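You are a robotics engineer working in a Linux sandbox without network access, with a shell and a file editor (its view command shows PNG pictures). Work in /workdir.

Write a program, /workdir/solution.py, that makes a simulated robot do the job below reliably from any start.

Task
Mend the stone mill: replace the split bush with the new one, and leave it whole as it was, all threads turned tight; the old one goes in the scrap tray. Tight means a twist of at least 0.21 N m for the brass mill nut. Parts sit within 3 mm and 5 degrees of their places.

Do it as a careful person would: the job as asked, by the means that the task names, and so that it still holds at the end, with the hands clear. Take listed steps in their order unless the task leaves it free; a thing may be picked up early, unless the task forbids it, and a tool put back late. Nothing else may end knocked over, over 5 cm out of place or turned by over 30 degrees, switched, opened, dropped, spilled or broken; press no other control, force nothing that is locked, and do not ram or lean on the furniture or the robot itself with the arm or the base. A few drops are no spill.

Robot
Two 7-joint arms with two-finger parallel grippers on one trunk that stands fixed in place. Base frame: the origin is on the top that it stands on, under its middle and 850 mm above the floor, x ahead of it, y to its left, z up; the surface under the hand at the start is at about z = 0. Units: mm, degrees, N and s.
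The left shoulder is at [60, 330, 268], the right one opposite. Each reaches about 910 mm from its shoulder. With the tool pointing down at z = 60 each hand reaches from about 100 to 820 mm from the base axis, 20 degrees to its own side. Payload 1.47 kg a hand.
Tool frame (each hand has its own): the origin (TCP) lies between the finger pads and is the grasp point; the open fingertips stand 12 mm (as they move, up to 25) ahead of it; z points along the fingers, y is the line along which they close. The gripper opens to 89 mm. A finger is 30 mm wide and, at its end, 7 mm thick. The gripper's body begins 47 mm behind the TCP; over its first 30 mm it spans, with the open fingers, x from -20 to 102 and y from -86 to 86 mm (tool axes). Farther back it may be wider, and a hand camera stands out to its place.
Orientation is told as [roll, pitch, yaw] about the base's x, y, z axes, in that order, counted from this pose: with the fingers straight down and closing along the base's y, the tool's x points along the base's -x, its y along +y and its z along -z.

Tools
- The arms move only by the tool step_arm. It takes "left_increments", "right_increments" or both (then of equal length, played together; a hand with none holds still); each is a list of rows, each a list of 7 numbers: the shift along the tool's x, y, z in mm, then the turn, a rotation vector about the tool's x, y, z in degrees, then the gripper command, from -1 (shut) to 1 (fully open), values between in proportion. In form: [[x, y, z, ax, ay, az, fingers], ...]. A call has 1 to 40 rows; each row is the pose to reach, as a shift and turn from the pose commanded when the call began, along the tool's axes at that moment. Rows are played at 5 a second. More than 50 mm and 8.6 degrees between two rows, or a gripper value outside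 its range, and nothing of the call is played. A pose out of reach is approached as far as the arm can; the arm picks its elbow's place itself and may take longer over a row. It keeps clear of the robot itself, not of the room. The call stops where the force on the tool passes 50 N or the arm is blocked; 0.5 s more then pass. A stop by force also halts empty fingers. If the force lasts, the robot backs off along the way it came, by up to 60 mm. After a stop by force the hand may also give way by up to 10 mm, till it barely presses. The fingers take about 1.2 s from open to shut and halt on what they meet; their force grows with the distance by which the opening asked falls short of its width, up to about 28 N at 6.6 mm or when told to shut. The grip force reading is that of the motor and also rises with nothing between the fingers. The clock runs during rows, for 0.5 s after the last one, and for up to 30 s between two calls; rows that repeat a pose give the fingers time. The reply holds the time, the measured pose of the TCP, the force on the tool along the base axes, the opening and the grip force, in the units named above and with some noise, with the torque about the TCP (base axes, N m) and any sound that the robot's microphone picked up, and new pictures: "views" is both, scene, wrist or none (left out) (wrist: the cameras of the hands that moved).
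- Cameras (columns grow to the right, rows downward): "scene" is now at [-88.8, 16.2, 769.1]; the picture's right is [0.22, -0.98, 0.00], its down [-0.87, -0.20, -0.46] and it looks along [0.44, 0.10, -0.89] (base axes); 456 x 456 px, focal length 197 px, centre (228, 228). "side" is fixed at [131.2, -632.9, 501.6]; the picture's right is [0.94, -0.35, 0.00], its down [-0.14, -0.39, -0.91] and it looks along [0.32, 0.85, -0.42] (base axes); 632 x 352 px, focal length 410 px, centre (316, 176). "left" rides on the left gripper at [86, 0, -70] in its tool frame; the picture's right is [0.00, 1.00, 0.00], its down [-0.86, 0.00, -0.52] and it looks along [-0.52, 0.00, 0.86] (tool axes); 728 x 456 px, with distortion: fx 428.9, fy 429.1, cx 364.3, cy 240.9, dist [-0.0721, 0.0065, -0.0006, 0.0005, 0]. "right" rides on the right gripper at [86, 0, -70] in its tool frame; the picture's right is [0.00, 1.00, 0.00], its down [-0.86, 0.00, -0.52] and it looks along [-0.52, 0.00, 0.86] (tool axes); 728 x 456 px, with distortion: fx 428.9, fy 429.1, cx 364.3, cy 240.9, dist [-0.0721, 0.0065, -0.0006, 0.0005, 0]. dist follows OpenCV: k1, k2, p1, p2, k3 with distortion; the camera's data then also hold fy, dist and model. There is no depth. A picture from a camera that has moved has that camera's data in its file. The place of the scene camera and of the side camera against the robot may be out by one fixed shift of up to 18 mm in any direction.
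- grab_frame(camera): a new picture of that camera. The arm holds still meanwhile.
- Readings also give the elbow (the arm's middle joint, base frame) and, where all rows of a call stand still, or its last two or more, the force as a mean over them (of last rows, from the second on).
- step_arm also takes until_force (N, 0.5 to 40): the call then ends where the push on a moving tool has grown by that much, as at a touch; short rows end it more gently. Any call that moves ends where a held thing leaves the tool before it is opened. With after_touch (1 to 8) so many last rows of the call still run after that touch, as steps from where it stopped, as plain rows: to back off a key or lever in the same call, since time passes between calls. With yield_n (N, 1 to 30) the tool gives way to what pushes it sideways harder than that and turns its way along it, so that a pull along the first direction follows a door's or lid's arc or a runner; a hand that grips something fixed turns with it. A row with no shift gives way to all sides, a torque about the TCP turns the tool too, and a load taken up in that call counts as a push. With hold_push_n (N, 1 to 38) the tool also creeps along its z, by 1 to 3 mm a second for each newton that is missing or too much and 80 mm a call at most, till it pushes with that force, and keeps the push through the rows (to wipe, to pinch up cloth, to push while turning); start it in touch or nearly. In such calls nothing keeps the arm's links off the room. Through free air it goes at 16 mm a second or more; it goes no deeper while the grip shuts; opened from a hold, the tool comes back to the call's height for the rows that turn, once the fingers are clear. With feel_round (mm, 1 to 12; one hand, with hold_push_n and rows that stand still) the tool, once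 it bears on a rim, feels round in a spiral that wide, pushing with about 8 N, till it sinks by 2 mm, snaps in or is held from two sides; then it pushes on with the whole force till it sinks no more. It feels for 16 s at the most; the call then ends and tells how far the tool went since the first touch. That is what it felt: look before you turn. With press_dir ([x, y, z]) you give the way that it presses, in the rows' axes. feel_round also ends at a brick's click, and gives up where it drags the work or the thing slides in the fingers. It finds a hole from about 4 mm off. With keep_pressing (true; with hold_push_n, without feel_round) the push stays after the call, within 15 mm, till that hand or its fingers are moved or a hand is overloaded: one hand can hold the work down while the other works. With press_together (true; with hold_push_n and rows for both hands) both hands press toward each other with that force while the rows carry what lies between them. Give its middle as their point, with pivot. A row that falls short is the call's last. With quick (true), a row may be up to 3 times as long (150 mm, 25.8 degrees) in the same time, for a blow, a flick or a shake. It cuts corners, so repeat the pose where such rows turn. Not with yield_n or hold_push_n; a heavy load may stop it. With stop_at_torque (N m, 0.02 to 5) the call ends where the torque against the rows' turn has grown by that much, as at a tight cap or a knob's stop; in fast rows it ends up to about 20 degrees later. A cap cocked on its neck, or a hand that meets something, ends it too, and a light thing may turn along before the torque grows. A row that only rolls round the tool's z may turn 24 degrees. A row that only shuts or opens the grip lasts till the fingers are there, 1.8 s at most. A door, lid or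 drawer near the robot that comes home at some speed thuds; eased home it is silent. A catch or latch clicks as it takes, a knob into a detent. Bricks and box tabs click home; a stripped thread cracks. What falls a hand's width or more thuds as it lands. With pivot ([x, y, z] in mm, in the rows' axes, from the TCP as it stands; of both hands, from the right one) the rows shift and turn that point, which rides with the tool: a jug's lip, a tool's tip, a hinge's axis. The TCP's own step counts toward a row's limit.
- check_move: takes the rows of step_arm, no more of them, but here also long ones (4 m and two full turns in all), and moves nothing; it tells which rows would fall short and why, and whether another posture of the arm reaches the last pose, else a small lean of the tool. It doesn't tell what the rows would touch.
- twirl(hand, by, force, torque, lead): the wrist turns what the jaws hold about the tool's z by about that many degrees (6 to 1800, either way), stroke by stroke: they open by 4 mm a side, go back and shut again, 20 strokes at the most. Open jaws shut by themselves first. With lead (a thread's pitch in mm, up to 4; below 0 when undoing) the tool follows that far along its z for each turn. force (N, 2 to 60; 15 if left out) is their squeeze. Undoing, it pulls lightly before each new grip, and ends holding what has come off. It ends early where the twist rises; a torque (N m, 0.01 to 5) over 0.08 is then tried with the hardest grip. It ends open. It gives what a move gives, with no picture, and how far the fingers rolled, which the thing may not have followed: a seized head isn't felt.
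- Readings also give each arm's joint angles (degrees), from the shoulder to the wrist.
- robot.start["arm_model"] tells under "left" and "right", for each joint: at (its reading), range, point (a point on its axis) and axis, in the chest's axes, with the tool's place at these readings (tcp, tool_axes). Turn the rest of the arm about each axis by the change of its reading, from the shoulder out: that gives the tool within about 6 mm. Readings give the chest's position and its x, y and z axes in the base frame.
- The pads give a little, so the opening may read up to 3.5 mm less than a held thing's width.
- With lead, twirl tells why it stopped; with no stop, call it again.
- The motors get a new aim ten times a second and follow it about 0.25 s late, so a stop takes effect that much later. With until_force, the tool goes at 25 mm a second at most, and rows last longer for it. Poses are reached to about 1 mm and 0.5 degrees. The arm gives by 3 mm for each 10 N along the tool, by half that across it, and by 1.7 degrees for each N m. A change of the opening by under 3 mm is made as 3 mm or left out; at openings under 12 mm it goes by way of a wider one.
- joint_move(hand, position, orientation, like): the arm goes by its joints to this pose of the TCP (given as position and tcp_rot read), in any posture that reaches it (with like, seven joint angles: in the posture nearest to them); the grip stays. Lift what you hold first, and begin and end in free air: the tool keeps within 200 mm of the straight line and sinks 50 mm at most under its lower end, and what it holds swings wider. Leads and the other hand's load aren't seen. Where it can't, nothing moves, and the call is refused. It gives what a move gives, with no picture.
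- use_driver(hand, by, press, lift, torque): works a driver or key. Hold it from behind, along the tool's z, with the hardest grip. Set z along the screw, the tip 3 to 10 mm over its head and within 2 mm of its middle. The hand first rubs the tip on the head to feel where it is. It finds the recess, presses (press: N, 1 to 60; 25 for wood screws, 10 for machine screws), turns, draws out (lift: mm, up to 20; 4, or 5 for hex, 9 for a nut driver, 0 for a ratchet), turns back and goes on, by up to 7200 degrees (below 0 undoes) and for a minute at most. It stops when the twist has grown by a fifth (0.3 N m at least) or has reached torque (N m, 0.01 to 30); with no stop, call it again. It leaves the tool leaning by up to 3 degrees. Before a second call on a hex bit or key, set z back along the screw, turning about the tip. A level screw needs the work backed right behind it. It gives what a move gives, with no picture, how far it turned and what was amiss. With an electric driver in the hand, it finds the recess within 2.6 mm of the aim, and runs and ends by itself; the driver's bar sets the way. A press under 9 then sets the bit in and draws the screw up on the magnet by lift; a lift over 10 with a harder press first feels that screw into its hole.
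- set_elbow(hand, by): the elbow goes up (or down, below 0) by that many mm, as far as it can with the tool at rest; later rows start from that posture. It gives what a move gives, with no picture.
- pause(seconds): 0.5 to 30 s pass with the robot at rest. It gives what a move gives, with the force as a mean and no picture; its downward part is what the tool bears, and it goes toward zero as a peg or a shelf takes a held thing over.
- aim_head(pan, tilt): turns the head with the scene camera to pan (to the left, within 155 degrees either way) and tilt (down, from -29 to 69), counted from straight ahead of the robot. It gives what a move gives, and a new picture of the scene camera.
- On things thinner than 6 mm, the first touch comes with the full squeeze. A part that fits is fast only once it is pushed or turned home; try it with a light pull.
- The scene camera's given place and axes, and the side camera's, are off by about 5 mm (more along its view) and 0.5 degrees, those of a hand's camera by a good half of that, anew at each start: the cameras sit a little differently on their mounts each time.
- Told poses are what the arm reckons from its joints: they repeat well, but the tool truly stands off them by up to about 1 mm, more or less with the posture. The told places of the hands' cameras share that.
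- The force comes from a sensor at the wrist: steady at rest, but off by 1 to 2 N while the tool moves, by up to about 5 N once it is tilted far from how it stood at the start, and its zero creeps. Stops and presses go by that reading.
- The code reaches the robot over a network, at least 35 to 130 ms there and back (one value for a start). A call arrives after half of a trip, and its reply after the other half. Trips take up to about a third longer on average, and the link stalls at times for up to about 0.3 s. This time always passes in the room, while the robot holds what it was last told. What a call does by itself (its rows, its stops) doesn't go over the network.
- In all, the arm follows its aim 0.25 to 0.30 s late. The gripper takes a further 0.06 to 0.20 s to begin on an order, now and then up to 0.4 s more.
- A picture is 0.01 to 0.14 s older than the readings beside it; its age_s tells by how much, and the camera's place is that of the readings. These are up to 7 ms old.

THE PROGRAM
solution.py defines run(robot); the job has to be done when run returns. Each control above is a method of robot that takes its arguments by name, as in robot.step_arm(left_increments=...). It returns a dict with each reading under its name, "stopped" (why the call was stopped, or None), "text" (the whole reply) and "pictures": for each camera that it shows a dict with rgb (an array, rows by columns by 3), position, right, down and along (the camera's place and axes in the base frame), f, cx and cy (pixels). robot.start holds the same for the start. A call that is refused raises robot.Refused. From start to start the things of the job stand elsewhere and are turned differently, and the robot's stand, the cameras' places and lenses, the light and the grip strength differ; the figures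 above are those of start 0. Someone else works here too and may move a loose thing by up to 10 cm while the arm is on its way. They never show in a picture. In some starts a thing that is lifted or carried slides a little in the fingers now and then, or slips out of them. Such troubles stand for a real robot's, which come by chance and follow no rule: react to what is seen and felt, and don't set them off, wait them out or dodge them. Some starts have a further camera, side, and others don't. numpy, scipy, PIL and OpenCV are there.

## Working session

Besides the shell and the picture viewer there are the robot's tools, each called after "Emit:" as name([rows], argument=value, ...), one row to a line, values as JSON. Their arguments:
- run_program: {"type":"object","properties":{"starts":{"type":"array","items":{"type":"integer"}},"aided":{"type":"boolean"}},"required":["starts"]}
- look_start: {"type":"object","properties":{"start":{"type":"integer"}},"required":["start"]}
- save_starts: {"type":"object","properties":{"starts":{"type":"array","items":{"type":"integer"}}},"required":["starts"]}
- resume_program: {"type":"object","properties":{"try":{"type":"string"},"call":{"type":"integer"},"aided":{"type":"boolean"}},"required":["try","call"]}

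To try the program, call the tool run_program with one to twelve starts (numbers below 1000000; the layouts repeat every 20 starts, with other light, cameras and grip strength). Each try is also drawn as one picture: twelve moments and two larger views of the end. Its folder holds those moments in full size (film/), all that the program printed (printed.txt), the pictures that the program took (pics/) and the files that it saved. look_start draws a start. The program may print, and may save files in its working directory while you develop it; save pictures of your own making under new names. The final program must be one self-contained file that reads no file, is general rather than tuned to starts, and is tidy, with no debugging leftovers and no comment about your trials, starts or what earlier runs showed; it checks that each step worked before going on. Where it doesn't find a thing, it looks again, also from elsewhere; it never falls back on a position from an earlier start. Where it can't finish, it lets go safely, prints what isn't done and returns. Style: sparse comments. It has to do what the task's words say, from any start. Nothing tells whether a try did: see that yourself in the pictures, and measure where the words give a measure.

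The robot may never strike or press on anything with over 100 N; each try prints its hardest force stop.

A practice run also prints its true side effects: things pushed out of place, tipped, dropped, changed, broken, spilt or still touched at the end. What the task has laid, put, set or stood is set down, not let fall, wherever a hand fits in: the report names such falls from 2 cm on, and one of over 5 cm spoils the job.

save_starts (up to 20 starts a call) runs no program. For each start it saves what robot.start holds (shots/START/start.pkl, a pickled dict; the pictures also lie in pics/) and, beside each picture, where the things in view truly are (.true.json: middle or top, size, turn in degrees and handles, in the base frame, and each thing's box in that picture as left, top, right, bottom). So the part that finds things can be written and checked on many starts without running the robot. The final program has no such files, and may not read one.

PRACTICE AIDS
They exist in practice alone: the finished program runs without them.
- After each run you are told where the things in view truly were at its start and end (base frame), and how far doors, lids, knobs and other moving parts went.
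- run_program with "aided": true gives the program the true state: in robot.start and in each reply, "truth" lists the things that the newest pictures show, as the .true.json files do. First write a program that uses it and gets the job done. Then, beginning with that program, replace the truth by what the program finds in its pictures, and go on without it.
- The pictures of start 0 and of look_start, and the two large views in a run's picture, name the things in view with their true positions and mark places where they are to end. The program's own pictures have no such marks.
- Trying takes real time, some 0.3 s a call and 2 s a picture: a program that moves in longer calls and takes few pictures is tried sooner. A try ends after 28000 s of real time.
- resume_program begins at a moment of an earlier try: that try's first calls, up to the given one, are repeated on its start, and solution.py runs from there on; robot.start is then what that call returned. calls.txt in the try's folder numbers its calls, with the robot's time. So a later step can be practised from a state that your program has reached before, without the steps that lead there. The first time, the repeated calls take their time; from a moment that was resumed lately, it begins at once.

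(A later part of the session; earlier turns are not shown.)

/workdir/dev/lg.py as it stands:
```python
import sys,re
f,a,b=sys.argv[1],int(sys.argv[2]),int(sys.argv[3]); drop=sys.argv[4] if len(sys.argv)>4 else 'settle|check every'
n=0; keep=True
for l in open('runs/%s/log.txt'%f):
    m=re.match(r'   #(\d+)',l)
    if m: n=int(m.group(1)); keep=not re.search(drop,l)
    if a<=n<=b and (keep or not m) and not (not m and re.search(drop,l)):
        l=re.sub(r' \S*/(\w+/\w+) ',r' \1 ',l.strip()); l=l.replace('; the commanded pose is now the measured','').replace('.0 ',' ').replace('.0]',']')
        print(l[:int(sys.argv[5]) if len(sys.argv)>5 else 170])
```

Emit:
run_program(starts=[3,4,5,6,7,8,9,10,11,12], aided=true)

```text
start 3: the program ran to its end; ended at 509 s after 295 calls; force stops 0; side effects: none; picture: runs/007_start3/film.png
truly, at the start (base frame, mm): stone mill bed middle [305.0, 69.0, 68.0], turned -99.0 degrees; new bush middle [268.0, 365.0, 36.0], turned -99.0 degrees; top millstone middle [310.0, 104.0, 93.0], turned -99.0 degrees; brass mill nut middle [307.0, 86.0, 126.0], turned -99.0 degrees; split bush middle [307.0, 86.0, 88.0], turned -99.0 degrees; mill scrap top [271.0, -154.0, 12.0], turned -99.0 degrees; market dial scale pan middle [648.0, 330.0, 203.0], slid to -0.0 (shut 0.0, open 16.0); label printer print button middle [510.0, 495.0, 78.0], slid to -0.0 (shut 0.0, open 2.0); scrap tray middle [271.0, -154.0, 21.0], turned -99.0 degrees; cookie can lid middle [265.0, 485.0, 2.0], turned 90.0 degrees; stone mill leaflet middle [584.0, 9.0, 133.0], turned -89.0 degrees; mill board middle [307.0, 86.0, 4.0], turned -99.0 degrees; label printer roll cover middle [583.0, 520.0, 104.0], turned to -0.0 degrees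 (shut 0.0, open 100.0); market dial scale middle [645.0, 329.0, 85.0], turned -88.0 degrees; empty cookie can middle [270.0, 590.0, 50.0], turned 90.0 degrees; label printer middle [532.0, 520.0, 51.0], turned -90.0 degrees
truly, at the end (base frame, mm): stone mill bed middle [306.0, 68.0, 68.0], turned -99.0 degrees; new bush middle [309.0, 85.0, 88.0], turned -174.0 degrees; top millstone middle [312.0, 104.0, 93.0], turned -99.0 degrees; brass mill nut middle [308.0, 85.0, 126.0], turned 3.0 degrees; split bush middle [273.0, -155.0, 40.0], turned -106.0 degrees; mill scrap top [271.0, -155.0, 12.0], turned -99.0 degrees; cookie can lid middle [270.0, 700.0, 102.0], turned 90.0 degrees; can seamer chuck middle [470.0, 820.0, 190.0], turned to -0.0 degrees (shut 0.0, open 360.0); can seamer lifting lever middle [478.0, 720.0, 124.0], turned to 0.0 degrees (shut 0.0, open 50.0); can seamer middle [505.0, 820.0, 150.0], turned -90.0 degrees; empty cookie can middle [270.0, 590.0, 50.0], turned 90.0 degrees; cashew cookie middle [270.0, 700.0, 43.0], turned 90.0 degrees; full cookie can middle [270.0, 700.0, 50.0], turned 90.0 degrees; impulse bag sealer film dial middle [499.0, -545.0, 56.0], turned to 0.0 degrees (shut 0.0, open 90.0); label printer roll cover middle [583.0, 520.0, 104.0], turned to -0.0 degrees (shut 0.0, open 100.0); impulse bag sealer press arm middle [550.0, -364.0, 132.0], turned to -24.0 degrees (shut -24.0, open 0.0)
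truly, parts that move: market dial scale pan slides from 0 (shut) to 16 (open) mm: -0 at the start, -0 to -0 on the way, -0 at the end; label printer print button slides from 0 (shut) to 2 (open) mm: -0 at the start, -0 to -0 on the way, -0 at the end; label printer roll cover turns from 0 (shut) to 100 (open) degrees: -0 at the start, -0 to -0 on the way, -0 at the end; can seamer chuck turns from 0 (shut) to 360 (open) degrees: -0 at the start, -0 to -0 on the way, -0 at the end; can seamer lifting lever turns from 0 (shut) to 50 (open) degrees: 0 at the start, 0 to 0 on the way, 0 at the end; impulse bag sealer film dial turns from 0 (shut) to 90 (open) degrees: 0 at the start, 0 to 0 on the way, 0 at the end; impulse bag sealer press arm turns from -24 (shut) to 0 (open) degrees: -24 at the start, -24 to -24 on the way, -24 at the end
t509 The mill is mended.
t509 real 1336 calls 295 pics 38

start 4: the program ran to its end; ended at 542 s after 306 calls; force stops 0; side effects: none; picture: runs/007_start4/film.png
truly, at the start (base frame, mm): stone mill bed middle [246.0, -30.0, 68.0], turned -89.0 degrees; new bush middle [160.0, 255.0, 36.0], turned -89.0 degrees; top millstone middle [246.0, 6.0, 93.0], turned -89.0 degrees; brass mill nut middle [246.0, -13.0, 126.0], turned -89.0 degrees; mill scrap top [252.0, -256.0, 12.0], turned -89.0 degrees; market dial scale pan middle [593.0, 268.0, 203.0], slid to 0.0 (shut 0.0, open 16.0); market dial scale middle [589.0, 268.0, 85.0], turned -91.0 degrees; stone mill leaflet middle [554.0, -47.0, 133.0], turned -92.0 degrees; scrap tray middle [252.0, -256.0, 21.0], turned -89.0 degrees; label printer print button middle [510.0, 445.0, 78.0], slid to -0.0 (shut 0.0, open 2.0); mill board middle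 [246.0, -13.0, 4.0], turned -89.0 degrees; label printer roll cover middle [583.0, 470.0, 104.0], turned to -0.0 degrees (shut 0.0, open 100.0); impulse bag sealer press arm middle [550.0, -414.0, 132.0], turned to -24.0 degrees (shut -24.0, open 0.0); label printer middle [532.0, 470.0, 51.0], turned -90.0 degrees; cookie can lid middle [265.0, 435.0, 2.0], turned 90.0 degrees; label printer plug middle [731.0, 430.0, 130.0], turned -90.0 degrees
truly, at the end (base frame, mm): stone mill bed middle [245.0, -29.0, 68.0], turned -89.0 degrees; new bush middle [244.0, -12.0, 88.0], turned -51.0 degrees; top millstone middle [243.0, 7.0, 93.0], turned -89.0 degrees; brass mill nut middle [245.0, -12.0, 126.0], turned -4.0 degrees; split bush middle [252.0, -253.0, 40.0], turned -126.0 degrees; mill scrap top [251.0, -255.0, 12.0], turned -89.0 degrees; can seamer start button middle [416.0, 810.0, 240.0], slid to -0.0 (shut 0.0, open 2.0); can seamer chuck middle [470.0, 770.0, 190.0], turned to -0.0 degrees (shut 0.0, open 360.0); cookie can lid middle [270.0, 650.0, 102.0], turned 90.0 degrees; can seamer lifting lever middle [478.0, 670.0, 124.0], turned to 0.0 degrees (shut 0.0, open 50.0); can seamer middle [505.0, 770.0, 150.0], turned -90.0 degrees; cashew cookie middle [270.0, 650.0, 43.0], turned 90.0 degrees; full cookie can middle [270.0, 650.0, 50.0], turned 90.0 degrees; empty cookie can middle [270.0, 540.0, 50.0], turned 90.0 degrees; impulse bag sealer press arm middle [550.0, -414.0, 132.0], turned to -24.0 degrees (shut -24.0, open 0.0); wafer rolls bag middle [320.0, -489.0, 13.0]
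truly, parts that move: market dial scale pan slides from 0 (shut) to 16 (open) mm: 0 at the start, 0 to 0 on the way, 0 at the end; label printer print button slides from 0 (shut) to 2 (open) mm: -0 at the start, -0 to -0 on the way, -0 at the end; label printer roll cover turns from 0 (shut) to 100 (open) degrees: -0 at the start, -0 to -0 on the way, -0 at the end; impulse bag sealer press arm turns from -24 (shut) to 0 (open) degrees: -24 at the start, -24 to -24 on the way, -24 at the end; can seamer chuck turns from 0 (shut) to 360 (open) degrees: -0 at the start, -0 to -0 on the way, -0 at the end; can seamer lifting lever turns from 0 (shut) to 50 (open) degrees: 0 at the start, 0 to 0 on the way, 0 at the end; can seamer turntable turns from 0 (shut) to 360 (open) degrees: -0 at the start, -0 to -0 on the way, -0 at the end; can seamer start button slides from 0 (shut) to 2 (open) mm: -0 at the start, -0 to -0 on the way, -0 at the end
t542 The mill is mended.
t542 real 1459 calls 306 pics 41

start 5: the program ran to its end; ended at 511 s after 299 calls; force stops 0; side effects: none; picture: runs/007_start5/film.png
truly, at the start (base frame, mm): stone mill bed middle [276.0, -4.0, 68.0], turned -91.0 degrees; new bush middle [201.0, 284.0, 36.0], turned -91.0 degrees; top millstone middle [276.0, 31.0, 93.0], turned -91.0 degrees; brass mill nut middle [276.0, 13.0, 126.0], turned -91.0 degrees; mill scrap top [272.0, -230.0, 12.0], turned -91.0 degrees; market dial scale pan middle [559.0, 286.0, 203.0], slid to 0.0 (shut 0.0, open 16.0); stone mill leaflet middle [548.0, -51.0, 133.0], turned -89.0 degrees; market dial scale middle [556.0, 286.0, 85.0], turned -79.0 degrees; scrap tray middle [272.0, -230.0, 21.0], turned -91.0 degrees; mill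 board middle [276.0, 13.0, 4.0], turned -91.0 degrees; impulse bag sealer press arm middle [550.0, -414.0, 132.0], turned to -24.0 degrees (shut -24.0, open 0.0); label printer print button middle [510.0, 445.0, 78.0], slid to -0.0 (shut 0.0, open 2.0)
truly, at the end (base frame, mm): stone mill bed middle [278.0, -5.0, 68.0], turned -91.0 degrees; new bush middle [279.0, 12.0, 88.0], turned -91.0 degrees; top millstone middle [280.0, 31.0, 93.0], turned -91.0 degrees; brass mill nut middle [278.0, 12.0, 126.0], turned 0.0 degrees; split bush middle [275.0, -231.0, 40.0], turned -127.0 degrees; mill scrap top [273.0, -230.0, 12.0], turned -91.0 degrees; can seamer chuck middle [470.0, 770.0, 190.0], turned to -0.0 degrees (shut 0.0, open 360.0); cookie can lid middle [270.0, 650.0, 102.0], turned 90.0 degrees; can seamer lifting lever middle [478.0, 670.0, 124.0], turned to 0.0 degrees (shut 0.0, open 50.0); can seamer middle [505.0, 770.0, 150.0], turned -90.0 degrees; cashew cookie middle [270.0, 650.0, 43.0], turned 90.0 degrees; full cookie can middle [270.0, 650.0, 50.0], turned 90.0 degrees; empty cookie can middle [270.0, 540.0, 50.0], turned 90.0 degrees; impulse bag sealer film dial middle [499.0, -595.0, 56.0], turned to 0.0 degrees (shut 0.0, open 90.0); impulse bag sealer press arm middle [550.0, -414.0, 132.0], turned to -24.0 degrees (shut -24.0, open 0.0); can seamer turntable middle [470.0, 770.0, 58.0], turned to -0.0 degrees (shut 0.0, open 360.0)
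truly, parts that move: market dial scale pan slides from 0 (shut) to 16 (open) mm: 0 at the start, 0 to 0 on the way, 0 at the end; impulse bag sealer press arm turns from -24 (shut) to 0 (open) degrees: -24 at the start, -24 to -24 on the way, -24 at the end; label printer print button slides from 0 (shut) to 2 (open) mm: -0 at the start, -0 to -0 on the way, -0 at the end; can seamer start button slides from 0 (shut) to 2 (open) mm: -0 at the start, -0 to -0 on the way, -0 at the end; can seamer chuck turns from 0 (shut) to 360 (open) degrees: -0 at the start, -0 to -0 on the way, -0 at the end; can seamer lifting lever turns from 0 (shut) to 50 (open) degrees: 0 at the start, 0 to 0 on the way, 0 at the end; can seamer turntable turns from 0 (shut) to 360 (open) degrees: -0 at the start, -0 to -0 on the way, -0 at the end; impulse bag sealer film dial turns from 0 (shut) to 90 (open) degrees: 0 at the start, 0 to 0 on the way, 0 at the end
t511 The mill is mended.
t511 real 1416 calls 299 pics 40

start 6: the program ran to its end; ended at 533 s after 300 calls; force stops 0; side effects: none; picture: runs/007_start6/film.png
truly, at the start (base frame, mm): stone mill bed middle [286.0, 82.0, 68.0], turned -93.0 degrees; new bush middle [222.0, 373.0, 36.0], turned -93.0 degrees; top millstone middle [288.0, 118.0, 93.0], turned -93.0 degrees; brass mill nut middle [287.0, 99.0, 126.0], turned -93.0 degrees; mill scrap top [273.0, -144.0, 12.0], turned -93.0 degrees; market dial scale pan middle [599.0, 332.0, 203.0], slid to 0.0 (shut 0.0, open 16.0); stone mill leaflet middle [541.0, 8.0, 133.0], turned -91.0 degrees; market dial scale middle [596.0, 332.0, 85.0], turned -95.0 degrees; label printer print button middle [510.0, 495.0, 78.0], slid to -0.0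 (shut 0.0, open 2.0); label printer roll cover middle [583.0, 520.0, 104.0], turned to -0.0 degrees (shut 0.0, open 100.0); mill board middle [287.0, 99.0, 4.0], turned -93.0 degrees; label printer middle [532.0, 520.0, 51.0], turned -90.0 degrees; scrap tray middle [273.0, -144.0, 21.0], turned -93.0 degrees; label printer plug middle [731.0, 480.0, 130.0], turned -90.0 degrees
truly, at the end (base frame, mm): stone mill bed middle [285.0, 81.0, 68.0], turned -93.0 degrees; new bush middle [286.0, 99.0, 88.0], turned -118.0 degrees; top millstone middle [287.0, 117.0, 93.0], turned -93.0 degrees; brass mill nut middle [286.0, 98.0, 126.0], turned 23.0 degrees; split bush middle [274.0, -143.0, 40.0], turned -114.0 degrees; mill scrap top [273.0, -144.0, 12.0], turned -93.0 degrees; cookie can lid middle [270.0, 700.0, 102.0], turned 90.0 degrees; can seamer chuck middle [470.0, 820.0, 190.0], turned to -0.0 degrees (shut 0.0, open 360.0); can seamer lifting lever middle [478.0, 720.0, 124.0], turned to 0.0 degrees (shut 0.0, open 50.0); can seamer middle [505.0, 820.0, 150.0], turned -90.0 degrees; empty cookie can middle [270.0, 590.0, 50.0], turned 90.0 degrees; cashew cookie middle [270.0, 700.0, 43.0], turned 90.0 degrees; full cookie can middle [270.0, 700.0, 50.0], turned 90.0 degrees; label printer roll cover middle [583.0, 520.0, 104.0], turned to -0.0 degrees (shut 0.0, open 100.0); impulse bag sealer press arm middle [550.0, -364.0, 132.0], turned to -24.0 degrees (shut -24.0, open 0.0); market dial scale pan middle [599.0, 332.0, 203.0], slid to 0.0 (shut 0.0, open 16.0)
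truly, parts that move: market dial scale pan slides from 0 (shut) to 16 (open) mm: 0 at the start, 0 to 0 on the way, 0 at the end; label printer print button slides from 0 (shut) to 2 (open) mm: -0 at the start, -0 to -0 on the way, -0 at the end; label printer roll cover turns from 0 (shut) to 100 (open) degrees: -0 at the start, -0 to -0 on the way, -0 at the end; can seamer chuck turns from 0 (shut) to 360 (open) degrees: -0 at the start, -0 to -0 on the way, -0 at the end; can seamer lifting lever turns from 0 (shut) to 50 (open) degrees: 0 at the start, 0 to 0 on the way, 0 at the end; impulse bag sealer film dial turns from 0 (shut) to 90 (open) degrees: 0 at the start, 0 to 0 on the way, 0 at the end; impulse bag sealer press arm turns from -24 (shut) to 0 (open) degrees: -24 at the start, -24 to -24 on the way, -24 at the end
t533 The mill is mended.
t533 real 1407 calls 300 pics 40

start 7: the program ran to its end; ended at 514 s after 292 calls; force stops 0; side effects: none; picture: runs/007_start7/film.png
truly, at the start (base frame, mm): stone mill bed middle [285.0, -30.0, 68.0], turned -92.0 degrees; new bush middle [214.0, 260.0, 36.0], turned -92.0 degrees; top millstone middle [286.0, 6.0, 93.0], turned -92.0 degrees; brass mill nut middle [285.0, -13.0, 126.0], turned -92.0 degrees; split bush middle [285.0, -13.0, 88.0], turned -92.0 degrees; mill scrap top [277.0, -255.0, 12.0], turned -92.0 degrees; market dial scale pan middle [561.0, 274.0, 203.0], slid to 0.0 (shut 0.0, open 16.0); market dial scale middle [558.0, 274.0, 85.0], turned -91.0 degrees; stone mill leaflet middle [564.0, -49.0, 133.0], turned -93.0 degrees; mill board middle [285.0, -13.0, 4.0], turned -92.0 degrees; scrap tray middle [277.0, -255.0, 21.0], turned -92.0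 degrees; impulse bag sealer press arm middle [550.0, -414.0, 132.0], turned to -24.0 degrees (shut -24.0, open 0.0); label printer print button middle [510.0, 445.0, 78.0], slid to -0.0 (shut 0.0, open 2.0)
truly, at the end (base frame, mm): stone mill bed middle [285.0, -31.0, 68.0], turned -92.0 degrees; new bush middle [286.0, -14.0, 88.0], turned -106.0 degrees; top millstone middle [286.0, 4.0, 93.0], turned -92.0 degrees; brass mill nut middle [286.0, -14.0, 126.0], turned -9.0 degrees; split bush middle [277.0, -257.0, 40.0], turned -131.0 degrees; mill scrap top [278.0, -256.0, 12.0], turned -92.0 degrees; can seamer chuck middle [470.0, 770.0, 190.0], turned to -0.0 degrees (shut 0.0, open 360.0); cookie can lid middle [270.0, 650.0, 102.0], turned 90.0 degrees; can seamer lifting lever middle [478.0, 670.0, 124.0], turned to 0.0 degrees (shut 0.0, open 50.0); can seamer middle [505.0, 770.0, 150.0], turned -90.0 degrees; full cookie can middle [270.0, 650.0, 50.0], turned 90.0 degrees; empty cookie can middle [270.0, 540.0, 50.0], turned 90.0 degrees; impulse bag sealer film dial middle [499.0, -595.0, 56.0], turned to 0.0 degrees (shut 0.0, open 90.0); impulse bag sealer press arm middle [550.0, -414.0, 132.0], turned to -24.0 degrees (shut -24.0, open 0.0); cashew cookie middle [270.0, 650.0, 16.0], turned 90.0 degrees; label printer print button middle [510.0, 445.0, 78.0], slid to -0.0 (shut 0.0, open 2.0)
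truly, parts that move: market dial scale pan slides from 0 (shut) to 16 (open) mm: 0 at the start, 0 to 0 on the way, 0 at the end; impulse bag sealer press arm turns from -24 (shut) to 0 (open) degrees: -24 at the start, -24 to -24 on the way, -24 at the end; label printer print button slides from 0 (shut) to 2 (open) mm: -0 at the start, -0 to -0 on the way, -0 at the end; can seamer chuck turns from 0 (shut) to 360 (open) degrees: -0 at the start, -0 to -0 on the way, -0 at the end; can seamer lifting lever turns from 0 (shut) to 50 (open) degrees: 0 at the start, 0 to 0 on the way, 0 at the end; label printer roll cover turns from 0 (shut) to 100 (open) degrees: -0 at the start, -0 to -0 on the way, -0 at the end; impulse bag sealer film dial turns from 0 (shut) to 90 (open) degrees: 0 at the start, 0 to 0 on the way, 0 at the end
t514 The mill is mended.
t514 real 1426 calls 292 pics 38

start 8: the program ran to its end; ended at 506 s after 295 calls; force stops 0; side effects: none; picture: runs/007_start8/film.png
truly, at the start (base frame, mm): stone mill bed middle [262.0, -54.0, 68.0], turned -88.0 degrees; new bush middle [172.0, 230.0, 36.0], turned -88.0 degrees; top millstone middle [261.0, -18.0, 93.0], turned -88.0 degrees; brass mill nut middle [262.0, -37.0, 126.0], turned -88.0 degrees; mill scrap top [270.0, -280.0, 12.0], turned -88.0 degrees; market dial scale pan middle [607.0, 248.0, 203.0], slid to 0.0 (shut 0.0, open 16.0); stone mill leaflet middle [524.0, -94.0, 133.0], turned -96.0 degrees; market dial scale middle [603.0, 248.0, 85.0], turned -93.0 degrees; mill board middle [262.0, -37.0, 4.0], turned -88.0 degrees; scrap tray middle [270.0, -280.0, 21.0], turned -88.0 degrees; label printer print button middle [510.0, 395.0,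 78.0], slid to -0.0 (shut 0.0, open 2.0); impulse bag sealer press arm middle [550.0, -464.0, 132.0], turned to -24.0 degrees (shut -24.0, open 0.0); label printer roll cover middle [583.0, 420.0, 104.0], turned to -0.0 degrees (shut 0.0, open 100.0); cookie can lid middle [265.0, 385.0, 2.0], turned 90.0 degrees
truly, at the end (base frame, mm): stone mill bed middle [261.0, -54.0, 68.0], turned -88.0 degrees; new bush middle [260.0, -37.0, 88.0], turned -66.0 degrees; top millstone middle [260.0, -19.0, 93.0], turned -88.0 degrees; brass mill nut middle [261.0, -37.0, 126.0], turned -17.0 degrees; split bush middle [271.0, -280.0, 40.0], turned -123.0 degrees; mill scrap top [270.0, -280.0, 12.0], turned -88.0 degrees; can seamer chuck middle [470.0, 720.0, 190.0], turned to -0.0 degrees (shut 0.0, open 360.0); cookie can lid middle [270.0, 600.0, 102.0], turned 90.0 degrees; can seamer lifting lever middle [478.0, 620.0, 124.0], turned to 0.0 degrees (shut 0.0, open 50.0); can seamer middle [505.0, 720.0, 150.0], turned -90.0 degrees; cashew cookie middle [270.0, 600.0, 43.0], turned 90.0 degrees; impulse bag sealer press arm middle [550.0, -464.0, 132.0], turned to -24.0 degrees (shut -24.0, open 0.0); full cookie can middle [270.0, 600.0, 50.0], turned 90.0 degrees; empty cookie can middle [270.0, 490.0, 50.0], turned 90.0 degrees; impulse bag sealer film dial middle [499.0, -645.0, 56.0], turned to 0.0 degrees (shut 0.0, open 90.0); can seamer turntable middle [470.0, 720.0, 58.0], turned to -0.0 degrees (shut 0.0, open 360.0)
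truly, parts that move: market dial scale pan slides from 0 (shut) to 16 (open) mm: 0 at the start, 0 to 0 on the way, 0 at the end; label printer print button slides from 0 (shut) to 2 (open) mm: -0 at the start, -0 to -0 on the way, -0 at the end; impulse bag sealer press arm turns from -24 (shut) to 0 (open) degrees: -24 at the start, -24 to -24 on the way, -24 at the end; label printer roll cover turns from 0 (shut) to 100 (open) degrees: -0 at the start, -0 to -0 on the way, -0 at the end; can seamer chuck turns from 0 (shut) to 360 (open) degrees: -0 at the start, -0 to -0 on the way, -0 at the end; can seamer lifting lever turns from 0 (shut) to 50 (open) degrees: 0 at the start, 0 to 0 on the way, 0 at the end; can seamer turntable turns from 0 (shut) to 360 (open) degrees: -0 at the start, -0 to -0 on the way, -0 at the end; impulse bag sealer film dial turns from 0 (shut) to 90 (open) degrees: 0 at the start, 0 to 0 on the way, 0 at the end
t506 The mill is mended.
t506 real 1343 calls 295 pics 40

start 9: the program ran to its end; ended at 385 s after 211 calls; force stops 0; side effects: none; picture: runs/007_start9/film.png
truly, at the start (base frame, mm): stone mill bed middle [318.0, 81.0, 68.0], turned -91.0 degrees; new bush middle [241.0, 369.0, 36.0], turned -91.0 degrees; top millstone middle [318.0, 117.0, 93.0], turned -91.0 degrees; brass mill nut middle [318.0, 98.0, 126.0], turned -91.0 degrees; split bush middle [318.0, 98.0, 88.0], turned -91.0 degrees; mill scrap top [315.0, -145.0, 12.0], turned -91.0 degrees; market dial scale pan middle [584.0, 341.0, 203.0], slid to 0.0 (shut 0.0, open 16.0); market dial scale middle [580.0, 340.0, 85.0], turned -79.0 degrees; label printer print button middle [510.0, 495.0, 78.0], slid to -0.0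 (shut 0.0, open 2.0); stone mill leaflet middle [587.0, 1.0, 133.0], turned -89.0 degrees; mill board middle [318.0, 98.0, 4.0], turned -91.0 degrees; cookie can lid middle [265.0, 485.0, 2.0], turned 90.0 degrees; label printer roll cover middle [583.0, 520.0, 104.0], turned to -0.0 degrees (shut 0.0, open 100.0); label printer middle [532.0, 520.0, 51.0], turned -90.0 degrees; scrap tray middle [315.0, -145.0, 21.0], turned -91.0 degrees; empty cookie can middle [270.0, 590.0, 50.0], turned 90.0 degrees
truly, at the end (base frame, mm): stone mill bed middle [319.0, 82.0, 68.0], turned -91.0 degrees; new bush middle [221.0, -16.0, 18.0], turned -109.0 degrees; top millstone middle [301.0, 273.0, 41.0], turned -61.0 degrees; brass mill nut middle [370.0, 236.0, 18.0], turned -62.0 degrees; split bush middle [317.0, -142.0, 40.0], turned -98.0 degrees; mill scrap top [316.0, -144.0, 12.0], turned -91.0 degrees; cookie can lid middle [270.0, 700.0, 102.0], turned 90.0 degrees; can seamer chuck middle [470.0, 820.0, 190.0], turned to -0.0 degrees (shut 0.0, open 360.0); can seamer lifting lever middle [478.0, 720.0, 124.0], turned to 0.0 degrees (shut 0.0, open 50.0); can seamer middle [505.0, 820.0, 150.0], turned -90.0 degrees; empty cookie can middle [270.0, 590.0, 50.0], turned 90.0 degrees; cashew cookie middle [270.0, 700.0, 43.0], turned 90.0 degrees; full cookie can middle [270.0, 700.0, 50.0], turned 90.0 degrees; impulse bag sealer film dial middle [499.0, -545.0, 56.0], turned to 0.0 degrees (shut 0.0, open 90.0); label printer roll cover middle [583.0, 520.0, 104.0], turned to -0.0 degrees (shut 0.0, open 100.0); market dial scale pan middle [584.0, 341.0, 203.0], slid to 0.0 (shut 0.0, open 16.0)
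truly, parts that move: market dial scale pan slides from 0 (shut) to 16 (open) mm: 0 at the start, 0 to 0 on the way, 0 at the end; label printer print button slides from 0 (shut) to 2 (open) mm: -0 at the start, -0 to -0 on the way, -0 at the end; label printer roll cover turns from 0 (shut) to 100 (open) degrees: -0 at the start, -0 to -0 on the way, -0 at the end; can seamer chuck turns from 0 (shut) to 360 (open) degrees: -0 at the start, -0 to -0 on the way, -0 at the end; can seamer lifting lever turns from 0 (shut) to 50 (open) degrees: 0 at the start, 0 to 0 on the way, 0 at the end; impulse bag sealer film dial turns from 0 (shut) to 90 (open) degrees: 0 at the start, 0 to 0 on the way, 0 at the end; impulse bag sealer press arm turns from -24 (shut) to 0 (open) degrees: -24 at the start, -24 to -24 on the way, -24 at the end
t359 Trying again: the new bush does not go onto the spindle
t370 Trying again: the left hand cannot get at the new bush
t373 Trying again: the left hand cannot get at the new bush
t375 Trying again: the left hand cannot get at the new bush
t377 Trying again: the left hand cannot get at the new bush
t378 Trying again: the left hand cannot get at the new bush
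t385 Not done: fit the new bush; put the top stone back; screw the nut on tight
t385 real 1066 calls 211 pics 34

start 10: the program ran to its end; ended at 603 s after 347 calls; force stops 0; side effects: none; picture: runs/007_start10/film.png
truly, at the start (base frame, mm): stone mill bed middle [260.0, -10.0, 68.0], turned -88.0 degrees; new bush middle [172.0, 274.0, 36.0], turned -88.0 degrees; top millstone middle [259.0, 25.0, 93.0], turned -88.0 degrees; brass mill nut middle [260.0, 7.0, 126.0], turned -88.0 degrees; split bush middle [260.0, 7.0, 88.0], turned -88.0 degrees; mill scrap top [267.0, -236.0, 12.0], turned -88.0 degrees; market dial scale pan middle [514.0, 234.0, 203.0], slid to 0.0 (shut 0.0, open 16.0); stone mill leaflet middle [511.0, -84.0, 133.0], turned -91.0 degrees; market dial scale middle [510.0, 234.0, 85.0], turned -92.0 degrees; scrap tray middle [267.0, -236.0, 21.0], turned -88.0 degrees; label printer print button middle [460.0, 395.0, 78.0], slid to -0.0 (shut 0.0, open 2.0); mill board middle [260.0, 7.0, 4.0], turned -88.0 degrees; label printer roll cover middle [533.0, 420.0, 104.0], turned to -0.0 degrees (shut 0.0, open 100.0); impulse bag sealer press arm middle [500.0, -464.0, 132.0], turned to -24.0 degrees (shut -24.0, open 0.0); cookie can lid middle [215.0, 385.0, 2.0], turned 90.0 degrees; label printer middle [482.0, 420.0, 51.0], turned -90.0 degrees
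truly, at the end (base frame, mm): stone mill bed middle [262.0, -10.0, 68.0], turned -88.0 degrees; new bush middle [263.0, 7.0, 88.0], turned -75.0 degrees; top millstone middle [263.0, 26.0, 93.0], turned -88.0 degrees; brass mill nut middle [262.0, 7.0, 126.0], turned 2.0 degrees; split bush middle [268.0, -236.0, 40.0], turned -126.0 degrees; mill scrap top [268.0, -236.0, 12.0], turned -88.0 degrees; can seamer chuck middle [420.0, 720.0, 190.0], turned to -0.0 degrees (shut 0.0, open 360.0); can seamer lifting lever middle [428.0, 620.0, 124.0], turned to 0.0 degrees (shut 0.0, open 50.0); can seamer middle [455.0, 720.0, 150.0], turned -90.0 degrees; cookie can lid middle [220.0, 600.0, 102.0], turned 90.0 degrees; impulse bag sealer press arm middle [500.0, -464.0, 132.0], turned to -24.0 degrees (shut -24.0, open 0.0); impulse bag sealer film dial middle [449.0, -645.0, 56.0], turned to 0.0 degrees (shut 0.0, open 90.0); cashew cookie middle [220.0, 600.0, 43.0], turned 90.0 degrees; can seamer turntable middle [420.0, 720.0, 58.0], turned to -0.0 degrees (shut 0.0, open 360.0); full cookie can middle [220.0, 600.0, 50.0], turned 90.0 degrees; empty cookie can middle [220.0, 490.0, 50.0], turned 90.0 degrees
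truly, parts that move: market dial scale pan slides from 0 (shut) to 16 (open) mm: 0 at the start, 0 to 0 on the way, 0 at the end; label printer print button slides from 0 (shut) to 2 (open) mm: -0 at the start, -0 to -0 on the way, -0 at the end; label printer roll cover turns from 0 (shut) to 100 (open) degrees: -0 at the start, -0 to -0 on the way, -0 at the end; impulse bag sealer press arm turns from -24 (shut) to 0 (open) degrees: -24 at the start, -24 to -24 on the way, -24 at the end; can seamer chuck turns from 0 (shut) to 360 (open) degrees: -0 at the start, -0 to -0 on the way, -0 at the end; can seamer lifting lever turns from 0 (shut) to 50 (open) degrees: 0 at the start, 0 to 0 on the way, 0 at the end; can seamer turntable turns from 0 (shut) to 360 (open) degrees: -0 at the start, -0 to -0 on the way, -0 at the end; impulse bag sealer film dial turns from 0 (shut) to 90 (open) degrees: 0 at the start, 0 to 0 on the way, 0 at the end
t228 Trying again: the stone slipped out of the fingers
t507 Trying again: the nut does not get tight
t603 The mill is mended.
t603 real 1619 calls 347 pics 45

start 11: the program ran to its end; ended at 534 s after 298 calls; force stops 0; side effects: none; picture: runs/007_start11/film.png
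truly, at the start (base frame, mm): stone mill bed middle [254.0, -29.0, 68.0], turned -88.0 degrees; new bush middle [166.0, 255.0, 36.0], turned -88.0 degrees; top millstone middle [253.0, 6.0, 93.0], turned -88.0 degrees; brass mill nut middle [253.0, -12.0, 126.0], turned -88.0 degrees; mill scrap top [261.0, -255.0, 12.0], turned -88.0 degrees; market dial scale pan middle [634.0, 288.0, 203.0], slid to -0.0 (shut 0.0, open 16.0); stone mill leaflet middle [576.0, -44.0, 133.0], turned -86.0 degrees; mill board middle [253.0, -12.0, 4.0], turned -88.0 degrees; market dial scale middle [631.0, 288.0, 85.0], turned -85.0 degrees; scrap tray middle [261.0, -255.0, 21.0], turned -88.0 degrees; impulse bag sealer press arm middle [550.0, -414.0, 132.0], turned to -24.0 degrees (shut -24.0, open 0.0); label printer print button middle [510.0, 445.0, 78.0], slid to -0.0 (shut 0.0, open 2.0); cookie can lid middle [265.0, 435.0, 2.0], turned 90.0 degrees; label printer roll cover middle [583.0, 470.0, 104.0], turned to -0.0 degrees (shut 0.0, open 100.0)
truly, at the end (base frame, mm): stone mill bed middle [254.0, -31.0, 68.0], turned -88.0 degrees; new bush middle [253.0, -13.0, 88.0], turned -80.0 degrees; top millstone middle [252.0, 5.0, 93.0], turned -88.0 degrees; brass mill nut middle [253.0, -14.0, 126.0], turned -9.0 degrees; split bush middle [260.0, -256.0, 40.0], turned -127.0 degrees; mill scrap top [261.0, -256.0, 12.0], turned -88.0 degrees; can seamer chuck middle [470.0, 770.0, 190.0], turned to 0.0 degrees (shut 0.0, open 360.0); cookie can lid middle [270.0, 650.0, 102.0], turned 90.0 degrees; can seamer lifting lever middle [478.0, 670.0, 124.0], turned to 0.0 degrees (shut 0.0, open 50.0); can seamer middle [505.0, 770.0, 150.0], turned -90.0 degrees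; cashew cookie middle [270.0, 650.0, 43.0], turned 90.0 degrees; full cookie can middle [270.0, 650.0, 50.0], turned 90.0 degrees; empty cookie can middle [270.0, 540.0, 50.0], turned 90.0 degrees; impulse bag sealer film dial middle [499.0, -595.0, 56.0], turned to 0.0 degrees (shut 0.0, open 90.0); impulse bag sealer press arm middle [550.0, -414.0, 132.0], turned to -24.0 degrees (shut -24.0, open 0.0); wafer rolls bag middle [320.0, -489.0, 13.0]
truly, parts that move: market dial scale pan slides from 0 (shut) to 16 (open) mm: -0 at the start, -0 to -0 on the way, -0 at the end; impulse bag sealer press arm turns from -24 (shut) to 0 (open) degrees: -24 at the start, -24 to -24 on the way, -24 at the end; label printer print button slides from 0 (shut) to 2 (open) mm: -0 at the start, -0 to -0 on the way, -0 at the end; label printer roll cover turns from 0 (shut) to 100 (open) degrees: -0 at the start, -0 to -0 on the way, -0 at the end; can seamer chuck turns from 0 (shut) to 360 (open) degrees: 0 at the start, 0 to 0 on the way, 0 at the end; can seamer lifting lever turns from 0 (shut) to 50 (open) degrees: 0 at the start, 0 to 0 on the way, 0 at the end; can seamer turntable turns from 0 (shut) to 360 (open) degrees: 0 at the start, 0 to 0 on the way, 0 at the end; impulse bag sealer film dial turns from 0 (shut) to 90 (open) degrees: 0 at the start, 0 to 0 on the way, 0 at the end
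t534 The mill is mended.
t534 real 1432 calls 298 pics 40

start 12: the program ran to its end; ended at 277 s after 203 calls; force stops 0; side effects: mill bush old is still touched; picture: runs/007_start12/film.png
truly, at the start (base frame, mm): stone mill bed middle [261.0, -168.0, 68.0], turned -92.0 degrees; new bush middle [192.0, 122.0, 36.0], turned -92.0 degrees; top millstone middle [263.0, -132.0, 93.0], turned -92.0 degrees; brass mill nut middle [262.0, -151.0, 126.0], turned -92.0 degrees; split bush middle [262.0, -151.0, 88.0], turned -92.0 degrees; mill scrap top [253.0, -394.0, 12.0], turned -92.0 degrees; market dial scale pan middle [553.0, 170.0, 203.0], slid to 0.0 (shut 0.0, open 16.0); stone mill leaflet middle [567.0, -147.0, 133.0], turned -90.0 degrees; market dial scale middle [550.0, 170.0, 85.0], turned -88.0 degrees; mill board middle [262.0, -151.0, 4.0], turned -92.0 degrees; impulse bag sealer press arm middle [550.0, -514.0, 132.0], turned to -24.0 degrees (shut -24.0, open 0.0); scrap tray middle [253.0, -394.0, 21.0], turned -92.0 degrees; wafer rolls bag middle [320.0, -589.0, 13.0]
truly, at the end (base frame, mm): stone mill bed middle [262.0, -168.0, 68.0], turned -92.0 degrees; new bush middle [192.0, 122.0, 36.0], turned -92.0 degrees; top millstone middle [319.0, 45.0, 41.0], turned -92.0 degrees; brass mill nut middle [227.0, -10.0, 18.0], turned 158.0 degrees; split bush middle [263.0, -152.0, 169.0], turned -90.0 degrees; mill scrap top [254.0, -394.0, 12.0], turned -92.0 degrees; mill board middle [262.0, -151.0, 4.0], turned -92.0 degrees; can seamer start button middle [416.0, 710.0, 240.0], slid to -0.0 (shut 0.0, open 2.0); can seamer chuck middle [470.0, 670.0, 190.0], turned to -0.0 degrees (shut 0.0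, open 360.0); scrap tray middle [254.0, -394.0, 21.0], turned -92.0 degrees; stone mill leaflet middle [567.0, -147.0, 133.0], turned -90.0 degrees; cookie can lid middle [270.0, 550.0, 102.0], turned 90.0 degrees; can seamer middle [505.0, 670.0, 150.0], turned -90.0 degrees; can seamer lifting lever middle [478.0, 570.0, 124.0], turned to 0.0 degrees (shut 0.0, open 50.0); cashew cookie middle [270.0, 550.0, 43.0], turned 90.0 degrees; full cookie can middle [270.0, 550.0, 50.0], turned 90.0 degrees
truly, parts that move: market dial scale pan slides from 0 (shut) to 16 (open) mm: 0 at the start, 0 to 0 on the way, 0 at the end; impulse bag sealer press arm turns from -24 (shut) to 0 (open) degrees: -24 at the start, -24 to -24 on the way, -24 at the end; can seamer chuck turns from 0 (shut) to 360 (open) degrees: -0 at the start, -0 to -0 on the way, -0 at the end; can seamer lifting lever turns from 0 (shut) to 50 (open) degrees: 0 at the start, 0 to 0 on the way, 0 at the end; can seamer turntable turns from 0 (shut) to 360 (open) degrees: -0 at the start, -0 to -0 on the way, -0 at the end; impulse bag sealer film dial turns from 0 (shut) to 90 (open) degrees: 0 at the start, 0 to 0 on the way, 0 at the end; can seamer start button slides from 0 (shut) to 2 (open) mm: -0 at the start, -0 to -0 on the way, -0 at the end
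t275 Trying again: the tray is out of reach
t275 Trying again: the tray is out of reach
t275 Trying again: the tray is out of reach
t275 Trying again: the tray is out of reach
t275 Trying again: the tray is out of reach
t275 Trying again: the tray is out of reach
t275 Not done: put the split bush in the scrap tray; fit the new bush; put the top stone back; screw the nut on tight
t275 real 760 calls 203 pics 26
```

```bash
cd /workdir
for s in 3 4 5 6 7 8 9 10 11 12; do echo "S$s $(grep -E 'SLID|heard' runs/007_start$s/log.txt | sed 's/.*heard/heard/' | tr -s ' ' | cut -c1-60 | tr '\n' ';') feel:$(grep feel_for runs/007_start$s/log.txt | sed 's/.* \(fit_[a-z_]*\).*touch: \(\[[^]]*\]\).*/\1\2/' | tr '\n' ' ') search:$(grep 'PIC.*search' runs/007_start$s/log.txt | sed 's/.* \(v0[0-9]*\) .*/\1/' | tr '\n' ' ')"; done; python3 dev/lg.py 007_start12 150 160 'xx' 190; python3 dev/lg.py 007_start12 0 400 'xx' | grep -c 'check'
```

```text
S3  feel: search:
S4  feel:fit_new_bush[2.1, 0.4, -67.3] fit_nut[0.1, -0.5, -3.8]  search:v008 v009 
S5  feel:fit_nut[-2.4, 0.4, -4.5]  search:v008 v009 
S6  SLID nut [0.4 2.2 0.2] tilt 0; feel:fit_new_bush[-1.2, 1.8, -68.0] fit_nut[1.6, 0.4, -4.8]  search:v008 v009 
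S7  feel:fit_new_bush[0.4, -0.3, -54.0] fit_nut[-0.1, 0.0, -0.3]  search:
S8  feel:fit_new_bush[-0.3, 1.6, -67.5] fit_nut[0.5, -0.4, -3.7]  search:v008 v009 
S9  SLID new [-8.7 0.1 12.3] tilt 26; SLID new [-1.8 -0.0 -1.4] tilt 32; SLID new [-2.6 -0.4 -4.9] tilt 56; feel:fit_new_bush[-15.7, 5.5, -48.3] fit_new_bush[-4.6, 6.4, -1.7] fit_new_bush[5.1, 1.5, -7.7]  search:v033 v034 
S10  SLID stone [-2.1 -2.0 52.3] tilt 0; feel:fit_nut[-0.8, -0.8, -4.4]  search:v008 v009 v022 v023 
S11  feel:fit_nut[-0.5, -0.1, -0.7]  search:v008 v009 
S12  feel: search:v008 v009 
#150 check every row is in reach
#151 t258 r approach/open  [302.8 -408.8 239.3] [0.2 0.1 162] F [0.3 -0.1 0] Tz 0 gap 41.4 q7 39
#152 t261 r travel/follow  [264.3 -151.5 163.5] [-0.2 -0.2 -137.1] F [0.4 -0.3 0.3] Tz 0 gap 41.4 q7 23
#153 PIC v025 right scrap_old_bush/pick/approach/look
> rim_centre [264.42 -151.35]
> see old bush [264.1 -151.8 60] h88 t0.0
#154 t265 r grip/follow until=5 [264.8 -152.4 108.3] [0.1 0.1 -137.1] F [0.3 0.1 0.1] Tz 0 gap 41.4 q7 24
#155 t266 r settle/follow  [264.7 -151.5 108.2] [0.1 0.1 -137.1] F [0.2 0.1 0.1] Tz 0 gap 41.4 q7 24
#156 t267 r settle/follow  [263.5 -151.4 108.2] [0.1 0.1 -137.1] F [0 0 0.1] Tz 0 gap 41.4 q7 24
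#157 t268 r settle/follow  [263.5 -151.4 108.2] [0.1 0.1 -137.1] F [0.1 -0.1 -0.1] Tz 0 gap 41.4 q7 24
#158 t269 r grip/shut  [264 -151.3 108.2] [-0.2 -0.2 -136.7] F [0.1 -0.5 0.2] Tz 0 gap 22 q7 24
TRUE old [263 -152 88] yaw -90 tilt 0 foot 60.0
#159 PIC v026 right scrap_old_bush/pick/note_hold/look
> seen_hold old bush seen [-0.9 0 49.2] h-45 t178.6 believed [-0.1 0 48.2] h-45 t179.8
#160 t271 r lift/follow  [264.2 -151.5 110.4] [-0.2 -0.2 -136.7] F [-0.2 -0.5 0] Tz 0 gap 22 q7 24
TRUE old [263 -152 90] yaw -90 tilt 0 foot 62.0
52
```

```bash
cd /workdir; python3 dev/lg.py 007_start9 168 195 'settle|check every|TRUE (st|nut|old|tray)' 210 | sed -n '/see new bush/,/does not go/p' | cut -c1-200; grep -h 'check ' runs/007_start12/log.txt | grep -v 'every row' | sed 's/ *#[0-9]* //' | sort | uniq -c | sort -rn | head -5
```

```text
> see new bush None
!! Trying again: the new bush does not go onto the spindle
      6 check right hand would fall short: row 6 (row 6: the arm would meet the robot's body; short by 34.0 mm and 0.0 degre
      6 check right hand would fall short: row 5, 6, 7 (row 5: the arm would meet the robot's body; short by 1.0 mm and 5.0 
      6 check right hand would fall short: row 5 (row 5: the arm would meet the robot's body; short by 34.0 mm and 0.0 degre
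      6 check right hand would fall short: row 4 (row 4: the arm would meet the robot's body; short by 55.0 mm and 0.0 degre
      6 check right hand would fall short: row 4 (row 4: the arm would meet the robot's body; short by 34.0 mm and 0.0 degre
```

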